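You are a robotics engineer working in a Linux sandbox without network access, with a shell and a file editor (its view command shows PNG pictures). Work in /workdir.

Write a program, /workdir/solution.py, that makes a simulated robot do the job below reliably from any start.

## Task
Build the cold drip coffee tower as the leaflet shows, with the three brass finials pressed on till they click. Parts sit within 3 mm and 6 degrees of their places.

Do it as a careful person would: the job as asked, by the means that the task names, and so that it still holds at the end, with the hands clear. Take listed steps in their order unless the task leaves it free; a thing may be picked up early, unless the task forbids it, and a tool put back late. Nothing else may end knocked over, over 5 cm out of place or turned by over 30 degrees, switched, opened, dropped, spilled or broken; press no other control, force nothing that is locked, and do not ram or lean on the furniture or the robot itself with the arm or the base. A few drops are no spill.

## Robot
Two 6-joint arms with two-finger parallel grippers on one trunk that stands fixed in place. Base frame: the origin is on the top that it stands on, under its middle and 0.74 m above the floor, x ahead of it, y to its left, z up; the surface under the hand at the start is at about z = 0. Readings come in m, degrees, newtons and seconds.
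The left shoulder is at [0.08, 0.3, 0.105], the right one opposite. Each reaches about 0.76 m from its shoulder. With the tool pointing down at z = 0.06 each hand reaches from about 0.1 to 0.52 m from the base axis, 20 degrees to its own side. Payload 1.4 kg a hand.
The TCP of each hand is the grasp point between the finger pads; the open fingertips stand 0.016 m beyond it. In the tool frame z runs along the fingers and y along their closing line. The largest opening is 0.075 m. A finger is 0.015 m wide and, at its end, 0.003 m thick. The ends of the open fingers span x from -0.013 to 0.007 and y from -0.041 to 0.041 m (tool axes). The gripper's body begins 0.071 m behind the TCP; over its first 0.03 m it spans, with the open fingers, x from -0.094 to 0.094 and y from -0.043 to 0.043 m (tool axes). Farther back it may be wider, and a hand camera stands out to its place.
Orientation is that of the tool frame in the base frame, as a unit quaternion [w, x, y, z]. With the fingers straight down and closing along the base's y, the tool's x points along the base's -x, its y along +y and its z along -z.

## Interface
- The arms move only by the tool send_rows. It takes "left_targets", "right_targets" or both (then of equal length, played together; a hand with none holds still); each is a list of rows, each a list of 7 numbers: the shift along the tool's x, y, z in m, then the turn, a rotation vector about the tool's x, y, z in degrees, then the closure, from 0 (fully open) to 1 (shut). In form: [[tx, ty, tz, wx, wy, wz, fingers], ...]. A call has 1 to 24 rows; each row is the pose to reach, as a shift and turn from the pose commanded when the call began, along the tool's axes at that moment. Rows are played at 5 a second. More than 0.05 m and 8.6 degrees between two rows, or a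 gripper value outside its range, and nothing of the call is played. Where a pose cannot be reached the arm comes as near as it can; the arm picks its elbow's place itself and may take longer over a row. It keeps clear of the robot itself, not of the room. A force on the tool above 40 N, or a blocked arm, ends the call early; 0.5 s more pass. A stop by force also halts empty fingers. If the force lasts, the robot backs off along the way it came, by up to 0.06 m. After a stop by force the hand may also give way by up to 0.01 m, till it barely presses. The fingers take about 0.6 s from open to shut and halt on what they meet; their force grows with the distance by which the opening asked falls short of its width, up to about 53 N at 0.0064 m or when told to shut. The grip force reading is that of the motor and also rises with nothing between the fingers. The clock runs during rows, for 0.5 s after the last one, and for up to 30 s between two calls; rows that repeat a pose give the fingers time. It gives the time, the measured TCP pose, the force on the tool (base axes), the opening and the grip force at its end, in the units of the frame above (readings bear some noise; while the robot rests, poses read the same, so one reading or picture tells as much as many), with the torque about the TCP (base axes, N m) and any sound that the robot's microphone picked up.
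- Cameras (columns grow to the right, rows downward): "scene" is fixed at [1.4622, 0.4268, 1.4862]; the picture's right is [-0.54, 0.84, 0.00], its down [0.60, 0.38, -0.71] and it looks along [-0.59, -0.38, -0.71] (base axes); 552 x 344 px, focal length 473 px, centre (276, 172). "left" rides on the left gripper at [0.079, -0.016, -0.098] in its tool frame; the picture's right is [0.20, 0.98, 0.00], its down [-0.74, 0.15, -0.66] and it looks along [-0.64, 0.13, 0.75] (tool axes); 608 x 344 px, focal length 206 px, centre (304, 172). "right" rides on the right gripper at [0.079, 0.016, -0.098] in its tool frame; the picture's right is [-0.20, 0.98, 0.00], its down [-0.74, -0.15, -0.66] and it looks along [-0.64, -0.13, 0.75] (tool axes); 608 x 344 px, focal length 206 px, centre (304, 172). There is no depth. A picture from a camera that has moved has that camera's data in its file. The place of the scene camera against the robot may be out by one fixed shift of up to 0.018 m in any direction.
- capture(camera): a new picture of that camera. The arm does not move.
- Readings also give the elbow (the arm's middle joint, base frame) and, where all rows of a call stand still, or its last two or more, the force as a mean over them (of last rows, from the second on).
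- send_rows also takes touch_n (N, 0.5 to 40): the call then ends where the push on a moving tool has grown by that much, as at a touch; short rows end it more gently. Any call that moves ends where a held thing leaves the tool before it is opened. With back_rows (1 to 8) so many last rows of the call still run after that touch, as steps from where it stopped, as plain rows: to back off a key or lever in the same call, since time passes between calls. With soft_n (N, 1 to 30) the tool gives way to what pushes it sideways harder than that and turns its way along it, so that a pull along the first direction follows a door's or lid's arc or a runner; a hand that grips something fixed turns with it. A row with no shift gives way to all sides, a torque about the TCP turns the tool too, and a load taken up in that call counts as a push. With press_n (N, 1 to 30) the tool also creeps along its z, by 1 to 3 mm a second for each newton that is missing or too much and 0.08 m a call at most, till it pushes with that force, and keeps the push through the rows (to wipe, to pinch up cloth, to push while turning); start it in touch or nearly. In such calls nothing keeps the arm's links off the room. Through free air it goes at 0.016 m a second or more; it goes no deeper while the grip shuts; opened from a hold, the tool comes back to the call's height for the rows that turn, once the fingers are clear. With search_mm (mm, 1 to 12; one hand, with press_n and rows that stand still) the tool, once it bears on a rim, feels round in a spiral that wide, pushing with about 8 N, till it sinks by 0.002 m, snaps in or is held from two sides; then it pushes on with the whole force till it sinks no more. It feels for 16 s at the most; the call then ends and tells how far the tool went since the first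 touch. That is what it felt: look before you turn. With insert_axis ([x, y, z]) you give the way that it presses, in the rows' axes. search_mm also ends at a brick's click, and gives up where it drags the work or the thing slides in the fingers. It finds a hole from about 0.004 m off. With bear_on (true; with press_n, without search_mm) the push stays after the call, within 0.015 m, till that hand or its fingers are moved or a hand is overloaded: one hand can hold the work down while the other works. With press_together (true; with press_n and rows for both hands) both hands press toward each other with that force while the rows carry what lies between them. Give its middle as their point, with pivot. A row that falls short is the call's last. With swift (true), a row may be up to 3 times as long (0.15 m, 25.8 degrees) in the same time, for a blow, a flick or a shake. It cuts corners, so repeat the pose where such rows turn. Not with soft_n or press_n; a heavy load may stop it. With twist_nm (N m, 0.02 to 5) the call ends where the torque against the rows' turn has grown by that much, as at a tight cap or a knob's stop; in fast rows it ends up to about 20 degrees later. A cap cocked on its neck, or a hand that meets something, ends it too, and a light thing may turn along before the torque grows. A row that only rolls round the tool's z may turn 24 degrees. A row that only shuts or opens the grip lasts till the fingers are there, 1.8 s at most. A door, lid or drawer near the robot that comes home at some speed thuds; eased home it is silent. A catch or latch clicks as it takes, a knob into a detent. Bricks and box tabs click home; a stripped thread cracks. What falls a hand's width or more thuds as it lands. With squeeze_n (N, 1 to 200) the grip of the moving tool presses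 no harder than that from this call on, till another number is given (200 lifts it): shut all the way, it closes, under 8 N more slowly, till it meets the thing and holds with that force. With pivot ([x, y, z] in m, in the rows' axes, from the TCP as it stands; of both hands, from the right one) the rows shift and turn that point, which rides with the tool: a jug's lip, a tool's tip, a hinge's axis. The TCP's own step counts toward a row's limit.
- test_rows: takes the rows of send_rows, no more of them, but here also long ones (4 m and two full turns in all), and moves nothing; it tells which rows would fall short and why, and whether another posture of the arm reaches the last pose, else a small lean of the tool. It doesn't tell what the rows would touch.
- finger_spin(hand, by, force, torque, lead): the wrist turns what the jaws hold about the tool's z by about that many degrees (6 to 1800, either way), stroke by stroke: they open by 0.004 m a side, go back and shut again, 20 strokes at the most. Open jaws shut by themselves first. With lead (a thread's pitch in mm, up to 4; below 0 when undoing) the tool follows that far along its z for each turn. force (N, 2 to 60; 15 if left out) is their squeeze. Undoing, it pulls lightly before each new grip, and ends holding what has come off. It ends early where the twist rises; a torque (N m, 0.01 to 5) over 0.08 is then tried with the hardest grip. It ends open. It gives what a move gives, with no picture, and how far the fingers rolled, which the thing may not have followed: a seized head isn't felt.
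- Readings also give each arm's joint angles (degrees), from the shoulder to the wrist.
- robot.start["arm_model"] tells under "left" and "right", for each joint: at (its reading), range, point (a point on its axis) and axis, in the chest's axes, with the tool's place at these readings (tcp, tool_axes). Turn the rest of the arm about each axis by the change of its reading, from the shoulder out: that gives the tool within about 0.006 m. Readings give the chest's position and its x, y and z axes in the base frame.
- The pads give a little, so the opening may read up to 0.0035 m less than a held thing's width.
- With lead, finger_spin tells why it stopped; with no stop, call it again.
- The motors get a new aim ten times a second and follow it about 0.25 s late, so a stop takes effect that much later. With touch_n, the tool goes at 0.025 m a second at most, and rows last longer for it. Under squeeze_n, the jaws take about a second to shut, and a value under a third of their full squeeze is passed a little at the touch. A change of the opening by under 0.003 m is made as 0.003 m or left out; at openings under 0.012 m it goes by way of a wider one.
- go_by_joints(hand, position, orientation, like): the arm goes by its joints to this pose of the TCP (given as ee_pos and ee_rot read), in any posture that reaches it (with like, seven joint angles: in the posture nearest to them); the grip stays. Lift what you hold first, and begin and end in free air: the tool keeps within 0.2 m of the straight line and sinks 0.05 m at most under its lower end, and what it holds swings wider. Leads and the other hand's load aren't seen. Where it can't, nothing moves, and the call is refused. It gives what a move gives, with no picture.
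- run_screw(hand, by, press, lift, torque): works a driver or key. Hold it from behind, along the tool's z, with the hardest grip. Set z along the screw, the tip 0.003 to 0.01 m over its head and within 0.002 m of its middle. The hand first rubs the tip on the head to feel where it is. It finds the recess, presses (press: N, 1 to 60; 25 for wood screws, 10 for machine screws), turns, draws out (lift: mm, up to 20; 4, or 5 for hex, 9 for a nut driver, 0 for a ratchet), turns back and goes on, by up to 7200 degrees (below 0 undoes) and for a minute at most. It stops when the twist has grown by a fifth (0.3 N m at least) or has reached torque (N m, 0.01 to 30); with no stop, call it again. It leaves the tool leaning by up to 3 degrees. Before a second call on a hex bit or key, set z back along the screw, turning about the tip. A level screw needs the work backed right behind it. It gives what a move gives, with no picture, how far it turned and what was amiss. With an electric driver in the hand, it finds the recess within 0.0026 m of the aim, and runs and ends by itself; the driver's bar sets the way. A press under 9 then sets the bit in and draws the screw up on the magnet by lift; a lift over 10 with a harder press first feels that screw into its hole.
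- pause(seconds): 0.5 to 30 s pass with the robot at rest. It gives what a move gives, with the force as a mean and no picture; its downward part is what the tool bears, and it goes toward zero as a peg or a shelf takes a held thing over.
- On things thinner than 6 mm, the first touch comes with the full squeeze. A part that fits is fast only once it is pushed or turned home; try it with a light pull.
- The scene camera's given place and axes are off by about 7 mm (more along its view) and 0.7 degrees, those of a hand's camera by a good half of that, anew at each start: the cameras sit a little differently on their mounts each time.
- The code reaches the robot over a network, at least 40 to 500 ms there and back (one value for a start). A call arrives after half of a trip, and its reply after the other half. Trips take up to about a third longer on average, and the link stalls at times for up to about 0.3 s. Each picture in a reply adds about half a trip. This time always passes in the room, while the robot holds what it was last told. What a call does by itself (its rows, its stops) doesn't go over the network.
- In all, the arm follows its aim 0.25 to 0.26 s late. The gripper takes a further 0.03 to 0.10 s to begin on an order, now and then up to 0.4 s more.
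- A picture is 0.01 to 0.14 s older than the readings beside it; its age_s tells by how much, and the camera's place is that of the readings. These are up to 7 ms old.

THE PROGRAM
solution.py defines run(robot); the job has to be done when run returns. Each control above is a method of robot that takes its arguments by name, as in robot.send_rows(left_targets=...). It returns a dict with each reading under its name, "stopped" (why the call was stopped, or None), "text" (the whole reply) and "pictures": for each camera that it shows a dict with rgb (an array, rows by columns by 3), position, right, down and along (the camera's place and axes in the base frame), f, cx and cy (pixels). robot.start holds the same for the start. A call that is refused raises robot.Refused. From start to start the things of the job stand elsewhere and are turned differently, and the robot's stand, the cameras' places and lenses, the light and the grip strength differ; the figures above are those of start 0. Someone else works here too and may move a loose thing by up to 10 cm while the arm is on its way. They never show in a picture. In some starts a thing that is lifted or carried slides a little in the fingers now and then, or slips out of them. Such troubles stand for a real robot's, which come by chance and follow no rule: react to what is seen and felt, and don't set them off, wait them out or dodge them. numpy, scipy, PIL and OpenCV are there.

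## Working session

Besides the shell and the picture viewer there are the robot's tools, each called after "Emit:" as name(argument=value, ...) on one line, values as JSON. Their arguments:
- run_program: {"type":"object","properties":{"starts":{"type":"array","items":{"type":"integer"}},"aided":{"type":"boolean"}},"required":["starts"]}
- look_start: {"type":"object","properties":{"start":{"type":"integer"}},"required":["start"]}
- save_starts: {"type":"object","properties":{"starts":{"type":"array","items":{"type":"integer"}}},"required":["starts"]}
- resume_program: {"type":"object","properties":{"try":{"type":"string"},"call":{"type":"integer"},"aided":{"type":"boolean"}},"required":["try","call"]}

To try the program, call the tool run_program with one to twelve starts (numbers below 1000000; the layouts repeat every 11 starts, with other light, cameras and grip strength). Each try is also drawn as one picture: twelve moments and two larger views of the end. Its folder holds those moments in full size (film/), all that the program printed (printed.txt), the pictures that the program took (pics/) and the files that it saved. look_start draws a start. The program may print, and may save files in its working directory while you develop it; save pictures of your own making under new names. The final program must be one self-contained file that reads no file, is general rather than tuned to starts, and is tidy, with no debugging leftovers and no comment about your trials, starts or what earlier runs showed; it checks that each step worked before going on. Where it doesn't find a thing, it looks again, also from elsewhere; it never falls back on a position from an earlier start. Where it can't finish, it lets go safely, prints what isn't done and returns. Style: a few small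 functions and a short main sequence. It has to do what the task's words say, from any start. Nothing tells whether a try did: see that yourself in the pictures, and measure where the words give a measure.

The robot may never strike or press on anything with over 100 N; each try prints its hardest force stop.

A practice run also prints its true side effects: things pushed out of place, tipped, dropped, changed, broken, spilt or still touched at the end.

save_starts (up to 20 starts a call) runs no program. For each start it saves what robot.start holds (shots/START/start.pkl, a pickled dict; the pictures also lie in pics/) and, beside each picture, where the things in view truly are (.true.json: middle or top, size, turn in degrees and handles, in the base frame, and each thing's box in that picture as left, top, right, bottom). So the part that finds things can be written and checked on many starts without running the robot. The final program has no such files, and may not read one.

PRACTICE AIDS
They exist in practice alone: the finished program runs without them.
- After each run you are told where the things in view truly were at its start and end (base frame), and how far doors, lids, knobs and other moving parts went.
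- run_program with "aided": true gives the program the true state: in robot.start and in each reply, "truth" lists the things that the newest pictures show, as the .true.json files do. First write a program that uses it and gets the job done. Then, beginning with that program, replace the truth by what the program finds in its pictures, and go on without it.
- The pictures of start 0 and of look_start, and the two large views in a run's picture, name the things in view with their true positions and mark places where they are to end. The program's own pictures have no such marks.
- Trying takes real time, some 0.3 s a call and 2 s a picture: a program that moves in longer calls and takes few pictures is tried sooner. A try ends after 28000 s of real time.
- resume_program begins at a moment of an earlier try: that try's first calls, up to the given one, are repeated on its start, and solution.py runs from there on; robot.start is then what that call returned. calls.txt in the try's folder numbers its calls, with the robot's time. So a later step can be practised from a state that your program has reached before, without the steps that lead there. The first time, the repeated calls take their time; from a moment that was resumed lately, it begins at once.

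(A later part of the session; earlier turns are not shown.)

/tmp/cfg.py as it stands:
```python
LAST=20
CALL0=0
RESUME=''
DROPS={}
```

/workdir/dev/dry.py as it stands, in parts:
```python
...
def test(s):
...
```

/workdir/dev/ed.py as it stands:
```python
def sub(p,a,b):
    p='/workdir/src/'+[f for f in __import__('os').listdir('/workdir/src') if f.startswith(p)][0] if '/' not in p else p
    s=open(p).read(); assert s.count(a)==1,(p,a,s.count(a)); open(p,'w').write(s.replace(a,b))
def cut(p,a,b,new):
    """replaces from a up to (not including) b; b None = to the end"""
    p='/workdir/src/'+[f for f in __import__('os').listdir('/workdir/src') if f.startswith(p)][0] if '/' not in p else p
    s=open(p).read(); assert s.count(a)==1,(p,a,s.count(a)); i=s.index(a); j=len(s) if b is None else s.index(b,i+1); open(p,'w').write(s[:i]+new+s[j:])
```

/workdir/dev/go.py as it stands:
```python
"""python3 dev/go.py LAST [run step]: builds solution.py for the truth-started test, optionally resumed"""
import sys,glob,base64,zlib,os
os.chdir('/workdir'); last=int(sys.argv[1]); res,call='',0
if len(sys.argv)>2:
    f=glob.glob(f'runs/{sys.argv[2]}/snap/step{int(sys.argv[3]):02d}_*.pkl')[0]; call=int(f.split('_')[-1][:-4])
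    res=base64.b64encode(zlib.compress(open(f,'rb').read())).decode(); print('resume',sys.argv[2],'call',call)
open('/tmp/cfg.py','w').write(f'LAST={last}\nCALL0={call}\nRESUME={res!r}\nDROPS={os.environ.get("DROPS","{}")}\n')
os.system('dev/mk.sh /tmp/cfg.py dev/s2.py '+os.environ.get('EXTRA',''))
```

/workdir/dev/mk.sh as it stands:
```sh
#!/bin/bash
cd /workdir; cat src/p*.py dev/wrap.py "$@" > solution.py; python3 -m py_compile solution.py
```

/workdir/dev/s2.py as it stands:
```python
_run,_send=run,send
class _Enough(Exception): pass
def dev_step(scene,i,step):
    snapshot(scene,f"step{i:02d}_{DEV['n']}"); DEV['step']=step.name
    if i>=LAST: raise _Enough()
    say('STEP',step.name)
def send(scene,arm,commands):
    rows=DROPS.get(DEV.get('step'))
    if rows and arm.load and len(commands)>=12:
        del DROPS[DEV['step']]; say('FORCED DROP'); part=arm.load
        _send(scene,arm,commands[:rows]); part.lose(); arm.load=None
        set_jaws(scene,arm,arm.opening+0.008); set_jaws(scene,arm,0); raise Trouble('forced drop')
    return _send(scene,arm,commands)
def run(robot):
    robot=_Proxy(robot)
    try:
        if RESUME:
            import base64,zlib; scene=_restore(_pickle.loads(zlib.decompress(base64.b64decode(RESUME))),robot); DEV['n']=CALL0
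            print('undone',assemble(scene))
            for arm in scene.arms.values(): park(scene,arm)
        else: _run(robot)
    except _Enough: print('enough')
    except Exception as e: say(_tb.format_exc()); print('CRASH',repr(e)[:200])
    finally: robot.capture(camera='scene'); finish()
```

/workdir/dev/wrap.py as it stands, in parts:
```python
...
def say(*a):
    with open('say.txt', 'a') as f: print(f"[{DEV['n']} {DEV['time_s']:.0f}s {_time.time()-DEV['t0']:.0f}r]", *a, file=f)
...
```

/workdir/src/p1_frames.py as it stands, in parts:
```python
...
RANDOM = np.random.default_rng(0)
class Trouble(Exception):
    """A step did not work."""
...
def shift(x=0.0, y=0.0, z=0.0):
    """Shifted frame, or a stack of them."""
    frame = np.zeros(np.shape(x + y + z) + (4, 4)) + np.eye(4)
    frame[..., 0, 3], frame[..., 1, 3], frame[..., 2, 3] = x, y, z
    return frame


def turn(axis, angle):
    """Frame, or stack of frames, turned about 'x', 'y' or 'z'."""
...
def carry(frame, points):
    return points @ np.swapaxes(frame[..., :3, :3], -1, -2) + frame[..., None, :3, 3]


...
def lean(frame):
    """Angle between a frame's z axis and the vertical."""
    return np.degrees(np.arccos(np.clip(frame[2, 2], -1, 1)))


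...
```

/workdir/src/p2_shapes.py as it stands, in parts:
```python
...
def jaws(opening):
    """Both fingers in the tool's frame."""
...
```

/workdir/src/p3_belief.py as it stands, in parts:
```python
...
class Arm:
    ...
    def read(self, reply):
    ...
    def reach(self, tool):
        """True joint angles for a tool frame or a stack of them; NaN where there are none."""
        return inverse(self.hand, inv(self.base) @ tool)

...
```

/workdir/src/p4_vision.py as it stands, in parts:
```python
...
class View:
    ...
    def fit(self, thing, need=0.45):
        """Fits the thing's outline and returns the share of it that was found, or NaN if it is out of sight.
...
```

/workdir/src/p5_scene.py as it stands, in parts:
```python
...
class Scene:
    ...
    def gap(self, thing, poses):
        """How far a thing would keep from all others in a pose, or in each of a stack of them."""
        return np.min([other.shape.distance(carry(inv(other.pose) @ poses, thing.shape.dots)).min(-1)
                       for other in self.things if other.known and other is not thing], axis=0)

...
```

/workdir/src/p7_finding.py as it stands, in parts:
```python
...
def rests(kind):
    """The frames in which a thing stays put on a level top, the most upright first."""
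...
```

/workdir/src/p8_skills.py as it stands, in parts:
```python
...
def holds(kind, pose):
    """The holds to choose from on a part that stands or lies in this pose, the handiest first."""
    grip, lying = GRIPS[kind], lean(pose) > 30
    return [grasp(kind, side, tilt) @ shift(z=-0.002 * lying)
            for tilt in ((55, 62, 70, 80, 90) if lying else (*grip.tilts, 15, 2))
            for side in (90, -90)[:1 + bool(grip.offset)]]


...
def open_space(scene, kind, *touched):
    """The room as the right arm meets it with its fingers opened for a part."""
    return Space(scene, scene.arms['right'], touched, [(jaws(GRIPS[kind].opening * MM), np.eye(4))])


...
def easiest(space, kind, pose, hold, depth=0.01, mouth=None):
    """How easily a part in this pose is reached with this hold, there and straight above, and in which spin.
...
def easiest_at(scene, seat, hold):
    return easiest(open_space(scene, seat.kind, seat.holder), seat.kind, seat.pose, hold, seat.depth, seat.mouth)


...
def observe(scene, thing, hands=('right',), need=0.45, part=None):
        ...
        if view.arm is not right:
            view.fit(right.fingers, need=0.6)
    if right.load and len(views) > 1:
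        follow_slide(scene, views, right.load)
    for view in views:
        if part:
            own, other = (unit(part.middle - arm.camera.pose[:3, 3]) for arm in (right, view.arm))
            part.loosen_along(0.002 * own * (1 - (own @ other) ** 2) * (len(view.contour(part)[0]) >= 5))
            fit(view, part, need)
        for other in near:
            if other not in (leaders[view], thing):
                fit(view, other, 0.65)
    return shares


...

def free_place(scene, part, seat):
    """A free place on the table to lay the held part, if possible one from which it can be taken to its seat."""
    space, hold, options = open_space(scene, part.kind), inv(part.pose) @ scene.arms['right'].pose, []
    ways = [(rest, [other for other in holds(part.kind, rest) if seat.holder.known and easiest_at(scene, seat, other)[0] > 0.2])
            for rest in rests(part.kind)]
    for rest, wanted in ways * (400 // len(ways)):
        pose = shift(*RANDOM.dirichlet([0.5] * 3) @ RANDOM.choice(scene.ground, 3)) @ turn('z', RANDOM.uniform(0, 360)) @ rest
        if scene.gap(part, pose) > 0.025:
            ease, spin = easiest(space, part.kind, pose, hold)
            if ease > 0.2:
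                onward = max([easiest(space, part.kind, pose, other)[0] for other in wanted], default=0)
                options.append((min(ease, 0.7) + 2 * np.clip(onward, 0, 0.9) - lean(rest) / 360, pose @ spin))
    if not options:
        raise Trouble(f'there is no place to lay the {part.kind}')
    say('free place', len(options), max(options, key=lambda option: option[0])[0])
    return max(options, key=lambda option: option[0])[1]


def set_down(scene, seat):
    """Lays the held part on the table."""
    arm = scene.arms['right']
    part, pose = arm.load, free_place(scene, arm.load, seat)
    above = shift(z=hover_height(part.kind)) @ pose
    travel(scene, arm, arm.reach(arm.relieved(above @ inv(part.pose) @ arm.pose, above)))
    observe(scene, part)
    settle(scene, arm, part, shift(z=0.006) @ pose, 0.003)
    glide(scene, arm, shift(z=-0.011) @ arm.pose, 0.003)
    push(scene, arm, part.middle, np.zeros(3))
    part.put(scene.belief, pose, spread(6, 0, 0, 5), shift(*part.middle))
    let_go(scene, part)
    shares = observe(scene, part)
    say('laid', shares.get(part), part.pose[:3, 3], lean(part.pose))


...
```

```bash
cd /workdir; export OMP_NUM_THREADS=1 OPENBLAS_NUM_THREADS=1
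python3 - <<'E'
exec(open('/workdir/dev/ed.py').read())
sub('p8',"            fit(view, part, need)\n","            fit(view, part, 0.35)\n")
E
python3 dev/dry.py 0 1 2 3 4 5 6 7 8 9 10 2>&1 | cut -c1-1200
```

```text
== 0 58s
drip dish 5s drag 1.30 5mm t10 1.19/1.20 | carafe 1s t20 1.20/1.20 | funnel 1s t20 1.20/1.20 | pale post 1 3s t25 0.80/1.10 | pale post 2 3s t25 0.79/1.11 | pale post 3 2s t40 1.12/1.04 | lower shelf 2s t25 1.12/1.02 | coffee cylinder 1s t35 1.20/1.14 | filter 1s t36 1.19/1.06 | spreader 2s t35 1.19/1.15 | dark post 1 4s t35 0.96/1.04 | dark post 2 4s t35 1.09/0.97 | dark post 3 3s t50 1.16/1.00 | upper shelf 3s t40 1.14/1.06 | finial 1 3s t54 0.99/1.02 P t60 F30 e0.75 | finial 2 6s t54 0.79/0.97 P t50 F30 e0.79 | finial 3 5s t48 0.42/0.94 P t65 F25 e0.48 | globe 3s t54 1.06/1.09 | lid 3s t50 1.19/0.99 | needle 1s t80 1.19/0.62
== 1 42s
drip dish 5s drag 1.25 38mm t10 1.20/1.20 | carafe 1s t20 1.20/1.20 | funnel 1s t20 1.20/1.20 | pale post 1 2s t25 0.78/1.10 | pale post 2 2s t25 0.77/1.11 | pale post 3 2s t25 0.98/1.09 | lower shelf 2s t25 1.04/1.12 | coffee cylinder 1s t35 1.19/1.17 | filter 1s t40 1.19/1.14 | spreader 1s t35 1.19/1.17 | dark post 1 2s t35 1.00/1.04 | dark post 2 1s t35 1.00/0.97 | dark post 3 2s t35 1.04/0.79 | upper shelf 3s t43 0.96/1.03 | finial 1 3s t54 1.04/0.96 P t60 F27 e0.74 | finial 2 5s t54 1.05/0.96 P t50 F29 e0.79 | finial 3 2s t48 0.90/0.56 P t55 F19 e0.21 | globe 2s t54 1.14/0.85 | lid 3s t50 1.20/0.84 | needle 2s t85 1.19/0.22
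== 2 35s
drip dish 4s t10 1.09/1.20 | carafe 1s t20 1.19/1.19 | funnel 2s t10 1.08/1.19 | pale post 1 2s t25 0.77/1.06 | pale post 2 1s t25 0.77/1.11 | pale post 3 2s t25 0.98/1.18 | lower shelf 2s t25 1.08/1.14 | coffee cylinder 1s t35 1.19/1.19 | filter 1s t40 1.20/1.19 | spreader 2s t35 1.19/1.19 | dark post 1 2s t35 1.01/0.98 | dark post 2 1s t35 1.01/0.98 | dark post 3 1s t35 1.04/1.05 | upper shelf 2s t40 1.11/1.07 | finial 1 3s t54 1.05/1.01 P t50 F27 e1.02 | finial 2 3s t54 1.05/1.03 P t50 F28 e1.03 | finial 3 2s t48 0.91/1.00 P t65 F25 e0.72 | globe 2s t58 1.19/0.83 | lid 1s t50 1.19/0.75 | needle 1s t80 1.19/0.66
== 3 35s
drip dish 4s drag 1.30 45mm t10 1.20/1.19 | carafe 1s t20 1.19/1.20 | funnel 1s t20 1.19/1.20 | pale post 1 1s t25 0.79/1.07 | pale post 2 1s t25 0.79/1.11 | pale post 3 2s t25 0.97/1.14 | lower shelf 1s t25 1.12/1.13 | coffee cylinder 1s t35 1.20/1.20 | filter 1s t40 1.19/1.17 | spreader 1s t35 1.02/1.20 | dark post 1 2s t35 1.03/0.98 | dark post 2 1s t35 1.09/0.97 | dark post 3 2s t35 1.11/1.05 | upper shelf 1s t43 1.10/1.05 | finial 1 2s t54 0.99/1.00 P t50 F26 e0.85 | finial 2 2s t48 1.01/1.02 P t50 F26 e1.02 | finial 3 2s t48 0.06/1.01 P t65 F24 e0.68 | globe 2s t58 1.19/0.83 | lid 2s t50 1.12/0.77 | needle 2s t80 1.20/0.66
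== 4 37s
drip dish 4s drag 1.30 35mm t10 1.19/1.19 | carafe 1s t20 1.20/1.20 | funnel 1s t20 1.17/1.20 | pale post 1 1s t32 0.61/1.08 | pale post 2 1s t32 0.62/1.11 | pale post 3 2s t32 0.95/1.14 | lower shelf 2s t25 1.11/1.15 | coffee cylinder 1s t35 1.20/1.20 | filter 1s t40 1.19/1.20 | spreader 1s t35 1.19/1.20 | dark post 1 2s t35 0.90/1.02 | dark post 2 1s t35 1.03/0.99 | dark post 3 1s t35 1.06/1.05 | upper shelf 2s t35 1.11/1.08 | finial 1 3s t54 1.11/1.02 P t50 F26 e1.02 | finial 2 3s t54 1.10/0.99 P t50 F31 e0.79 | finial 3 2s t54 1.20/0.96 P t65 F24 e0.78 | globe 1s t58 1.19/1.16 | lid 3s t50 1.19/1.10 | needle 2s t80 1.19/0.66
== 5 40s
drip dish 4s drag 1.30 45mm t10 1.19/1.20 | carafe 1s t20 1.20/1.20 | funnel 5s t10 0.71/1.20 | pale post 1 1s t25 0.76/1.07 | pale post 2 1s t25 0.75/1.11 | pale post 3 3s t25 0.98/1.10 | lower shelf 2s t25 1.16/1.13 | coffee cylinder 1s t35 1.19/1.19 | filter 1s t40 1.19/1.19 | spreader 1s t45 0.81/1.18 | dark post 1 1s t35 0.99/0.97 | dark post 2 2s t35 1.01/0.97 | dark post 3 2s t35 1.04/0.84 | upper shelf 2s t40 1.18/1.05 | finial 1 3s t54 1.04/0.99 P t50 F29 e0.85 | finial 2 3s t54 1.05/1.02 P t60 F35 e0.97 | finial 3 3s t48 0.91/0.65 P t60 F20 e0.11 | globe 2s t58 1.20/0.79 | lid 2s t50 0.98/0.95 | needle 2s t80 1.19/0.63
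== 6 37s
drip dish 4s t10 1.15/1.19 | carafe 1s t20 1.19/1.20 | funnel 1s t20 1.19/1.20 | pale post 1 1s t25 0.79/1.07 | pale post 2 1s t25 0.79/1.11 | pale post 3 2s t25 0.98/1.19 | lower shelf 1s t25 1.13/1.14 | coffee cylinder 1s t35 1.19/1.19 | filter 1s t40 1.19/1.19 | spreader 2s t35 1.08/1.19 | dark post 1 1s t35 0.99/0.98 | dark post 2 2s t35 1.06/0.98 | dark post 3 2s t35 1.11/1.06 | upper shelf 2s t40 1.10/1.06 | finial 1 3s t54 1.02/1.01 P t50 F29 e0.85 | finial 2 3s t54 1.02/1.03 P t50 F30 e1.03 | finial 3 3s t48 0.89/1.01 P t60 F23 e0.74 | globe 2s t58 1.19/0.83 | lid 2s t50 1.19/1.09 | needle 2s t80 1.18/0.66
== 7 46s
drip dish 4s drag 1.24 5mm t10 1.16/1.20 | carafe 1s t20 1.20/1.19 | funnel 2s t20 1.20/1.19 | pale post 1 2s t25 0.76/1.10 | pale post 2 2s t25 0.75/1.11 | pale post 3 2s t25 0.98/1.10 | lower shelf 2s t25 1.12/1.00 | coffee cylinder 1s t35 1.13/1.19 | filter 1s t40 1.19/1.19 | spreader 2s t35 1.20/1.19 | dark post 1 2s t35 1.01/1.04 | dark post 2 1s t35 1.02/0.98 | dark post 3 2s t35 1.04/1.04 | upper shelf 2s t43 0.80/1.06 | finial 1 3s t54 1.05/1.02 P t55 F25 e1.02 | finial 2 3s t54 1.06/0.98 P t50 F28 e0.79 | finial 3 3s t48 0.91/1.01 P t65 F25 e0.78 | globe 4s t58 0.53/0.80 | lid 3s t50 1.17/0.71 | needle 3s t80 1.19/0.65
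== 8 38s
drip dish 5s drag 1.30 45mm t10 1.19/1.19 | carafe 1s t20 1.20/1.19 | funnel 2s t20 1.06/1.19 | pale post 1 1s t25 0.82/1.07 | pale post 2 1s t25 0.81/1.11 | pale post 3 2s t25 0.96/1.15 | lower shelf 2s t25 1.14/1.14 | coffee cylinder 1s t35 1.19/1.19 | filter 1s t40 1.19/1.19 | spreader 2s t35 1.04/1.19 | dark post 1 2s t35 1.04/0.98 | dark post 2 1s t35 1.09/0.98 | dark post 3 2s t35 1.11/1.04 | upper shelf 2s t40 1.11/1.06 | finial 1 3s t54 0.98/1.01 P t50 F29 e0.78 | finial 2 3s t48 1.00/1.03 P t50 F30 e1.03 | finial 3 3s t48 0.06/1.01 P t65 F23 e0.67 | globe 2s t54 1.19/1.09 | lid 2s t50 1.15/1.09 | needle 2s t80 1.19/0.66
multiprocessing.pool.RemoteTraceback: 
"""
Traceback (most recent call last):
  File "/workdir/dev/dry.py", line 23, in test
    sc=restored(pickle.load(open(f'/tmp/fnd/{s}.pkl','rb')),R); out=[]; print=lambda *a:None; RANDOM=np.random.default_rng(s+int(os.environ.get('SEED',0)))
                            ~~~~^^^^^^^^^^^^^^^^^^^^^^^^^^
FileNotFoundError: [Errno 2] No such file or directory: '/tmp/fnd/9.pkl'
"""

The above exception was the direct cause of the following exception:

Traceback (most recent call last):
  File "/workdir/dev/dry.py", line 44, in <module>
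    for r in p.imap(test,[int(a) for a in sys.argv[1:]]): print(r,flush=True)
             ~~~~~~^^^^^^^^^^^^^^^^^^^^^^^^^^^^^^^^^^^^^
FileNotFoundError: [Errno 2] No such file or directory: '/tmp/fnd/9.pkl'
```

```bash
cd /workdir; export OMP_NUM_THREADS=1 OPENBLAS_NUM_THREADS=1
cat > dev/dry2.py <<'E'
"""every part is laid down once before it is placed"""
src=open('/workdir/dev/dry.py').read().split("if __name__")[0]
exec(src)
_place=place; DONE=set()
def place(scene,part,seat):
    if part not in DONE and part.kind in ('shelf','drip dish','globe','coffee cylinder','finial','needle','carafe'):
        DONE.add(part); set_down(scene,seat); raise Trouble('test')
    _place(scene,part,seat)
if __name__=='__main__':
    import multiprocessing as mp
    with mp.Pool(2) as p:
        for r in p.imap(test,[int(a) for a in sys.argv[1:]]): print(r,flush=True)
E
timeout 570 python3 dev/dry2.py 0 1 2 3 4 5 6 7 8 2>&1 | tr '|' '\n' | grep -E "==|free|FAIL|!" | cut -c1-200
```

```text
== 0 132s
drip dish 7s drag 1.30 5mm t10 1.19/1.20 free 7 2.50 !test t10 1.15/1.20 
 carafe 3s t20 1.20/1.20 free 16 2.50 !test t20 1.19/1.20 
 lower shelf 4s t25 1.12/1.02 !there is no place to lay the shelf 
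 coffee cylinder 7s t35 1.20/1.14 free 49 2.50 !test 
 upper shelf 6s t40 1.14/1.06 !there is no place to lay the shelf 
 finial 1 10s t54 0.99/1.02 free 7 2.26 !test t54 0.88/1.00 P t55 F27 e1.02 
 finial 2 14s t54 0.79/0.97 free 17 2.26 !test t54 1.08/0.97 P t50 F30 e0.79 
 finial 3 23s t48 0.42/0.94 free 71 2.50 !test t48 1.07/0.94 P t65 F25 e0.48 
 globe 17s t54 1.06/1.09 free 95 2.50 !test t54 1.19/1.09 
 needle 12s t80 1.19/0.62 free 63 2.26 !test t80 1.07/0.64
== 1 120s
drip dish 7s drag 1.25 38mm t10 1.20/1.20 free 9 2.50 !test 
 carafe 3s t20 1.20/1.20 free 7 2.50 !test t20 1.19/1.20 
 lower shelf 3s t25 1.04/1.12 !there is no place to lay the shelf 
 coffee cylinder 7s t35 1.19/1.17 free 58 2.50 !test t35 1.17/1.17 
 upper shelf 5s t43 0.96/1.03 !there is no place to lay the shelf 
 finial 1 9s t54 1.04/0.96 free 17 2.26 !test t54 1.12/0.94 P t60 F24 e0.88 
 finial 2 13s t54 1.05/0.96 free 16 2.26 !test t54 1.08/0.96 P t50 F29 e0.79 
 finial 3 14s t48 0.90/0.56 free 77 2.50 !test t48 1.18/0.56 P t55 F19 e0.21 
 globe 16s t54 1.14/0.85 free 99 2.50 !test t54 1.04/0.83 
 needle 25s t85 1.19/0.22 free 90 0.46 !test t54 1.08/-31.78 !there is no place to lay the needle FAIL
== 2 99s
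drip dish 7s t10 1.09/1.20 free 4 2.50 !test t10 1.01/1.20 
 carafe 3s t20 1.19/1.19 free 17 2.50 !test 
 lower shelf 3s t25 1.08/1.14 !there is no place to lay the shelf 
 coffee cylinder 5s t35 1.19/1.19 free 41 2.50 !test t35 1.20/1.19 
 upper shelf 3s t40 1.11/1.07 !there is no place to lay the shelf 
 finial 1 10s t54 1.05/1.01 free 22 2.26 !test t54 0.95/1.02 P t50 F27 e1.02 
 finial 2 12s t54 1.05/1.03 free 19 2.26 !test t54 1.07/1.03 P t50 F28 e1.03 
 finial 3 14s t48 0.91/1.00 free 75 2.50 !test t48 1.19/1.00 P t65 F25 e0.72 
 globe 13s t58 1.19/0.83 free 98 2.50 !test t58 1.10/0.83 
 needle 12s t80 1.19/0.66 free 93 2.26 !test t80 1.05/0.67
== 3 100s
drip dish 6s drag 1.30 45mm t10 1.20/1.19 free 4 2.50 !test t10 1.19/1.19 
 carafe 3s t20 1.19/1.20 free 10 2.50 !test t20 1.20/1.20 
 lower shelf 2s t25 1.12/1.13 !there is no place to lay the shelf 
 coffee cylinder 6s t35 1.20/1.20 free 43 2.50 !test t35 1.19/1.20 
 upper shelf 3s t43 1.10/1.05 !there is no place to lay the shelf 
 finial 1 12s t54 0.99/1.00 free 21 2.26 !test t54 1.06/1.00 P t50 F26 e0.85 
 finial 2 11s t48 1.01/1.02 free 11 2.26 !test t54 1.09/1.02 P t50 F26 e1.02 
 finial 3 14s t48 0.06/1.01 free 73 2.50 !test t48 1.11/1.01 P t65 F24 e0.68 
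 globe 14s t58 1.19/0.83 free 101 2.50 !test t58 1.17/0.83 
 needle 12s t80 1.20/0.66 free 101 2.26 !test t80 0.98/0.68
== 4 102s
drip dish 6s drag 1.30 35mm t10 1.19/1.19 free 7 2.50 !test t10 1.20/1.19 
 carafe 3s t20 1.20/1.20 free 12 2.50 !test t20 1.19/1.20 
 lower shelf 3s t25 1.11/1.15 !there is no place to lay the shelf 
 coffee cylinder 6s t35 1.20/1.20 free 50 2.50 !test t35 1.19/1.20 
 upper shelf 5s t35 1.11/1.08 !there is no place to lay the shelf 
 finial 1 12s t54 1.11/1.02 free 27 2.26 !test t54 1.13/1.02 P t50 F26 e1.02 
 finial 2 10s t54 1.10/0.99 free 14 2.26 !test t54 1.14/0.99 P t50 F31 e0.79 
 finial 3 10s t54 1.20/0.96 free 25 2.26 !test t54 1.09/0.97 P t65 F24 e0.78 
 globe 14s t58 1.19/1.16 free 115 2.50 !test t58 1.06/1.16 
 needle 14s t80 1.19/0.66 free 125 2.26 !test t80 1.06/0.68
== 5 110s
drip dish 7s drag 1.30 45mm t10 1.19/1.20 free 8 2.50 !test t10 1.20/1.20 
 carafe 4s t20 1.20/1.20 free 15 2.50 !test t20 1.19/1.20 
 lower shelf 3s t25 1.16/1.13 !there is no place to lay the shelf 
 coffee cylinder 7s t35 1.19/1.19 free 47 2.50 !test t35 1.16/1.19 
 upper shelf 3s t40 1.18/1.05 !there is no place to lay the shelf 
 finial 1 13s t54 1.04/0.99 free 29 2.26 !test t54 1.14/1.00 P t50 F29 e0.85 
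 finial 2 12s t54 1.05/1.02 free 15 2.26 !test t54 1.14/1.02 P t50 F28 e0.81 
 finial 3 13s t48 0.91/0.64 free 79 2.50 !test t48 1.14/0.65 P t60 F20 e0.11 
 globe 14s t58 1.20/0.79 free 102 2.50 !test t58 1.19/0.79 
 needle 15s t80 1.19/0.63 free 136 2.26 !test t80 1.16/0.64
== 6 96s
drip dish 5s t10 1.15/1.19 !there is no place to lay the drip dish 
 carafe 2s t20 1.19/1.20 free 3 2.50 !test t20 1.20/1.20 
 lower shelf 2s t25 1.13/1.14 !there is no place to lay the shelf 
 coffee cylinder 6s t35 1.19/1.19 free 43 2.50 !test t35 1.11/1.19 
 upper shelf 3s t40 1.10/1.06 !there is no place to lay the shelf 
 finial 1 12s t54 1.02/1.01 free 25 2.26 !test t54 1.13/1.01 P t50 F29 e0.85 
 finial 2 12s t54 1.02/1.03 free 15 2.26 !test t54 1.07/1.03 P t50 F30 e1.03 
 finial 3 15s t48 0.89/1.01 free 86 2.50 !test t48 1.20/1.01 P t60 F23 e0.74 
 globe 13s t58 1.19/0.83 free 98 2.50 !test 
 needle 12s t80 1.18/0.66 free 118 2.26 !test t80 1.04/0.68
== 7 97s
drip dish 6s drag 1.24 5mm t10 1.16/1.20 free 7 2.50 !test t10 1.10/1.20 
 carafe 3s t20 1.20/1.19 free 17 2.50 !test 
 lower shelf 3s t25 1.12/1.00 !there is no place to lay the shelf 
 coffee cylinder 6s t35 1.13/1.19 free 40 2.50 !test t35 1.20/1.19 
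 upper shelf 4s t43 0.80/1.06 !there is no place to lay the shelf 
 finial 1 10s t54 1.05/1.02 free 10 2.26 !test t61 1.11/1.01 P t55 F25 e1.02 
 finial 2 10s t54 1.06/0.98 free 9 2.26 !test t54 1.05/0.98 P t50 F28 e0.79 
 finial 3 10s t48 0.91/1.01 free 11 2.26 !test t54 1.11/0.98 P t65 F25 e0.78 
 globe 17s t58 0.53/0.80 free 92 2.50 !test t58 1.12/0.80 
 needle 10s t80 1.19/0.65 free 58 2.26 !test t80 1.17/0.67
== 8 88s
drip dish 6s drag 1.30 45mm t10 1.19/1.19 free 1 2.50 !test t10 1.20/1.19 
 carafe 4s t20 1.20/1.19 free 20 2.50 !test t20 1.19/1.19 
 lower shelf 2s t25 1.14/1.14 !there is no place to lay the shelf 
 coffee cylinder 6s t35 1.19/1.19 free 54 2.50 !test t35 1.02/1.19 
 upper shelf 3s t40 1.11/1.06 !there is no place to lay the shelf 
 finial 1 12s t54 0.98/1.01 free 22 2.26 !test t54 1.09/1.01 P t50 F29 e0.85 
 finial 2 8s t48 1.00/1.03 free 10 2.26 !test t54 1.11/1.03 P t50 F30 e1.03 
 finial 3 12s t48 0.06/1.01 free 76 2.50 !test t48 1.11/1.01 P t65 F23 e0.67 
 globe 10s t54 1.19/1.09 free 89 2.50 !test t54 1.18/1.10 
 needle 10s t80 1.19/0.66 free 108 2.26 !test t80 1.15/0.68
```

```bash
cd /workdir; export OMP_NUM_THREADS=1 OPENBLAS_NUM_THREADS=1
python3 - <<'E'
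exec(open('/workdir/dev/ed.py').read())
cut('p8','def free_place','def set_down','''def free_place(scene, part, seat):
    """A free place to lay the held part, where it lay or among the others; if possible one that suits its seat."""
    space, hold, options = open_space(scene, part.kind), inv(part.pose) @ scene.arms['right'].pose, []
    spots = np.r_[RANDOM.dirichlet([0.5] * 3, 300)[:, None] @ RANDOM.choice(scene.ground, (300, 3)),
                  RANDOM.normal(part.hints[0][:2, 3], 0.005, (60, 1, 2))][:, 0]
    for rest in rests(part.kind):
        wanted = [other for other in holds(part.kind, rest) if seat.holder.known and easiest_at(scene, seat, other)[0] > 0.1]
        poses = shift(*spots.T) @ turn('z', RANDOM.uniform(0, 360, len(spots))) @ rest
        gaps = np.minimum(scene.gap(part, poses), RANDOM.uniform(0.025, 0.026, len(spots)))
        for number in np.argsort(-gaps)[:min(100 // len(rests(part.kind)), sum(gaps > 0.008))]:
            ease, spin = easiest(space, part.kind, poses[number], hold)
            if ease > 0.2:
                onward = max([easiest(space, part.kind, poses[number], other)[0] for other in wanted], default=0)
                options.append((min(ease, 0.7) + 2 * np.clip(onward, 0, 0.9) + 20 * gaps[number] - lean(rest) / 360,
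                                poses[number] @ spin))
    if not options:
        raise Trouble(f'there is no place to lay the {part.kind}')
    say('free place', len(options), max(options, key=lambda option: option[0])[0])
    return max(options, key=lambda option: option[0])[1]


''')
sub('p8','(55, 62, 70, 80, 90)','(55, 62, 70, 80, 85, 90)')
E
timeout 570 python3 dev/dry2.py 0 1 3 6 2>&1 | tr '|' '\n' | grep -E "==|free|FAIL|!|Error" | cut -c1-200
```

```text
== 0 96s
drip dish 10s drag 1.30 5mm t10 1.19/1.20 free 33 3.02 !test 
 carafe 4s t20 1.20/1.20 free 25 3.02 !test t20 1.19/1.20 
 lower shelf 4s t25 1.12/1.02 !there is no place to lay the shelf 
 coffee cylinder 5s t35 1.20/1.14 free 33 3.02 !test t35 1.14/1.14 
 upper shelf 4s t40 1.14/1.06 !there is no place to lay the shelf 
 finial 1 6s t54 0.99/1.02 free 2 2.78 !test t54 1.05/1.00 P t55 F27 e1.00 
 finial 2 10s t54 0.79/0.97 free 5 2.78 !test t54 0.77/0.97 P t50 F30 e0.79 
 finial 3 12s t48 0.42/0.94 free 21 3.02 !test t48 1.04/0.94 P t65 F25 e0.48 
 globe 9s t54 1.06/1.09 free 35 3.02 !test t54 1.11/1.09 
 needle 7s t80 1.19/0.62 free 28 2.78 !test t80 0.75/0.64
== 1 73s
drip dish 10s drag 1.25 38mm t10 1.20/1.20 free 33 3.02 !test 
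 carafe 4s t20 1.20/1.20 free 25 3.02 !test 
 lower shelf 3s t25 1.04/1.12 !there is no place to lay the shelf 
 coffee cylinder 5s t35 1.19/1.17 free 33 3.02 !test 
 upper shelf 4s t43 0.96/1.03 !there is no place to lay the shelf 
 finial 1 5s t54 1.04/0.96 free 4 2.78 !test t54 1.08/0.94 P t55 F24 e0.74 
 finial 2 9s t54 1.05/0.96 free 8 2.78 !test t54 1.01/0.96 P t50 F29 e0.79 
 finial 3 7s t48 0.90/0.56 free 27 3.02 !test t48 1.19/0.56 P t55 F19 e0.21 
 globe 7s t54 1.14/0.85 free 38 3.02 !test t54 1.06/0.84 
 needle 5s t85 1.19/0.22 free 35 2.78 !test t85 1.16/0.22
== 3 73s
drip dish 9s drag 1.30 45mm t10 1.20/1.19 free 33 3.02 !test t10 1.19/1.19 
 carafe 4s t20 1.19/1.20 free 25 3.02 !test 
 lower shelf 3s t25 1.12/1.13 !there is no place to lay the shelf 
 coffee cylinder 5s t35 1.20/1.20 free 33 3.02 !test t35 1.19/1.20 
 upper shelf 2s t43 1.10/1.05 !there is no place to lay the shelf 
 finial 1 6s t54 0.99/1.00 free 7 2.78 !test t54 1.00/1.00 P t50 F26 e0.85 
 finial 2 6s t48 1.01/1.02 free 3 2.77 !test t54 1.13/1.02 P t50 F26 e1.02 
 finial 3 7s t48 0.06/1.01 free 25 3.02 !test t48 1.13/1.01 P t65 F24 e0.68 
 globe 8s t58 1.19/0.83 free 35 3.02 !test 
 needle 8s t80 1.20/0.66 free 46 2.78 !test t80 0.80/0.68
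== 6 83s
drip dish 10s t10 1.15/1.19 free 33 3.02 !test t10 1.16/1.19 
 carafe 4s t20 1.19/1.20 free 25 3.02 !test 
 lower shelf 2s t25 1.13/1.14 !there is no place to lay the shelf 
 coffee cylinder 5s t35 1.19/1.19 free 33 3.02 !test t35 1.20/1.19 
 upper shelf 2s t40 1.10/1.06 !there is no place to lay the shelf 
 finial 1 7s t54 1.02/1.01 free 10 2.78 !test t54 1.11/1.01 P t50 F29 e0.81 
 finial 2 7s t54 1.02/1.03 free 7 2.78 !test t54 1.18/1.03 P t50 F30 e1.03 
 finial 3 8s t48 0.89/1.01 free 32 3.02 !test t48 1.20/1.01 P t60 F23 e0.74 
 globe 8s t58 1.19/0.83 free 44 3.02 !test t58 1.18/0.83 
 needle 16s t80 1.18/0.66 free 57 2.78 !test t80 1.08/0.68
```

```bash
cd /workdir; export OMP_NUM_THREADS=1 OPENBLAS_NUM_THREADS=1
cat > /tmp/t.py <<'E'
src=open('/workdir/dev/dry.py').read().split("if __name__")[0]
exec(src)
_place=place
def place(scene,part,seat):
    if part.kind=='shelf':
        arm=scene.arms['right']; hold=inv(part.pose)@arm.pose; P=part.hints[0]
        space=open_space(scene,'shelf')
        sys.stdout.write(str((scene.gap(part,P),easiest(space,'shelf',P,hold)[0],P[:3,3],carry(P@hold,jaws(0.049).corners)[:,2].min(), space.gaps(arm.reach((P@hold)[None])), space.gaps(arm.reach((shift(z=-P[2,3])@P@hold)[None]))))+'\n')
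        poses=shift(*P[:2,3])@turn('z',np.arange(0,120,10)); sys.stdout.write(str((scene.gap(part,poses),[round(easiest(space,'shelf',p,hold)[0],2) for p in poses]))+'\n')
        sys.exit()
    _place(scene,part,seat)
test(3)
E
python3 /tmp/t.py
```

```text
(np.float64(0.029123882358692454), np.float64(-0.12842125495923903), array([ 0.2351, -0.481 ,  0.    ]), np.float64(-0.0009278852985440539), (array([0.03]), array([-0.0009])), (array([0.03]), array([-0.0009])))
(array([0.0161, 0.0168, 0.0182, 0.0181, 0.0199, 0.0242, 0.0295, 0.0332, 0.034 , 0.0303, 0.0258, 0.0194]), [np.float64(-0.12), np.float64(-0.12), np.float64(-0.13), np.float64(-0.13), np.float64(-0.13), np.float64(-0.13), np.float64(-0.13), np.float64(-0.13), np.float64(-0.12), np.float64(-0.14), np.float64(-0.14), np.float64(-0.12)])
```

```bash
cd /workdir; export OMP_NUM_THREADS=1 OPENBLAS_NUM_THREADS=1
python3 - <<'E'
exec(open('/workdir/dev/ed.py').read())
sub('p8',"ease, spin = easiest(space, part.kind, poses[number], hold)","ease, spin = easiest(space, part.kind, shift(z=0.006) @ poses[number], hold)")
sub('p8',"min(100 // len(rests(part.kind))","min(200 // len(rests(part.kind))")
E
timeout 570 python3 dev/dry2.py 0 6 2>&1 | tr '|' '\n' | grep -E "==|free|FAIL|!|Error" | cut -c1-200; python3 dev/go.py 20
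```

```text
== 0 139s
drip dish 14s drag 1.30 5mm t10 1.19/1.20 free 67 3.02 !test 
 carafe 6s t20 1.20/1.20 free 50 3.02 !test t20 1.19/1.20 
 lower shelf 11s t25 1.12/1.02 free 93 3.02 !test t25 1.13/1.02 
 coffee cylinder 8s t35 1.20/1.14 free 64 3.02 !test t35 1.14/1.14 
 upper shelf 8s t40 1.14/1.06 free 150 3.02 !test t40 1.10/1.06 
 finial 1 10s t54 0.99/1.02 free 11 2.78 !test t61 0.98/1.01 P t55 F27 e1.02 
 finial 2 11s t54 0.79/0.97 free 10 2.78 !test t54 1.08/0.97 P t50 F30 e0.79 
 finial 3 16s t48 0.42/0.94 free 55 3.02 !test t48 1.13/0.94 P t65 F25 e0.48 
 globe 14s t54 1.06/1.09 free 75 3.02 !test t54 1.09/1.09 
 needle 13s t80 1.19/0.62 free 63 2.78 !test t85 0.73/0.62
== 6 121s
drip dish 16s t10 1.15/1.19 free 66 3.02 !test t10 1.18/1.19 
 carafe 6s t20 1.19/1.20 free 50 3.02 !test t20 1.20/1.20 
 lower shelf 10s t25 1.13/1.14 free 98 3.02 !test t25 1.16/1.14 
 coffee cylinder 7s t35 1.19/1.19 free 66 3.02 !test t35 1.20/1.19 
 upper shelf 12s t40 1.10/1.06 free 179 3.02 !test t40 1.16/1.06 
 finial 1 8s t54 1.02/1.01 free 16 2.78 !test t54 1.13/1.01 P t50 F29 e0.85 
 finial 2 9s t54 1.02/1.03 free 20 2.78 !test t61 1.00/1.03 P t50 F30 e0.85 
 finial 3 11s t48 0.89/1.01 free 61 3.02 !test t48 1.08/1.01 P t60 F23 e0.74 
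 globe 12s t58 1.19/0.83 free 94 3.02 !test 
 needle 13s t80 1.18/0.66 free 110 2.78 !test t80 1.05/0.68
```

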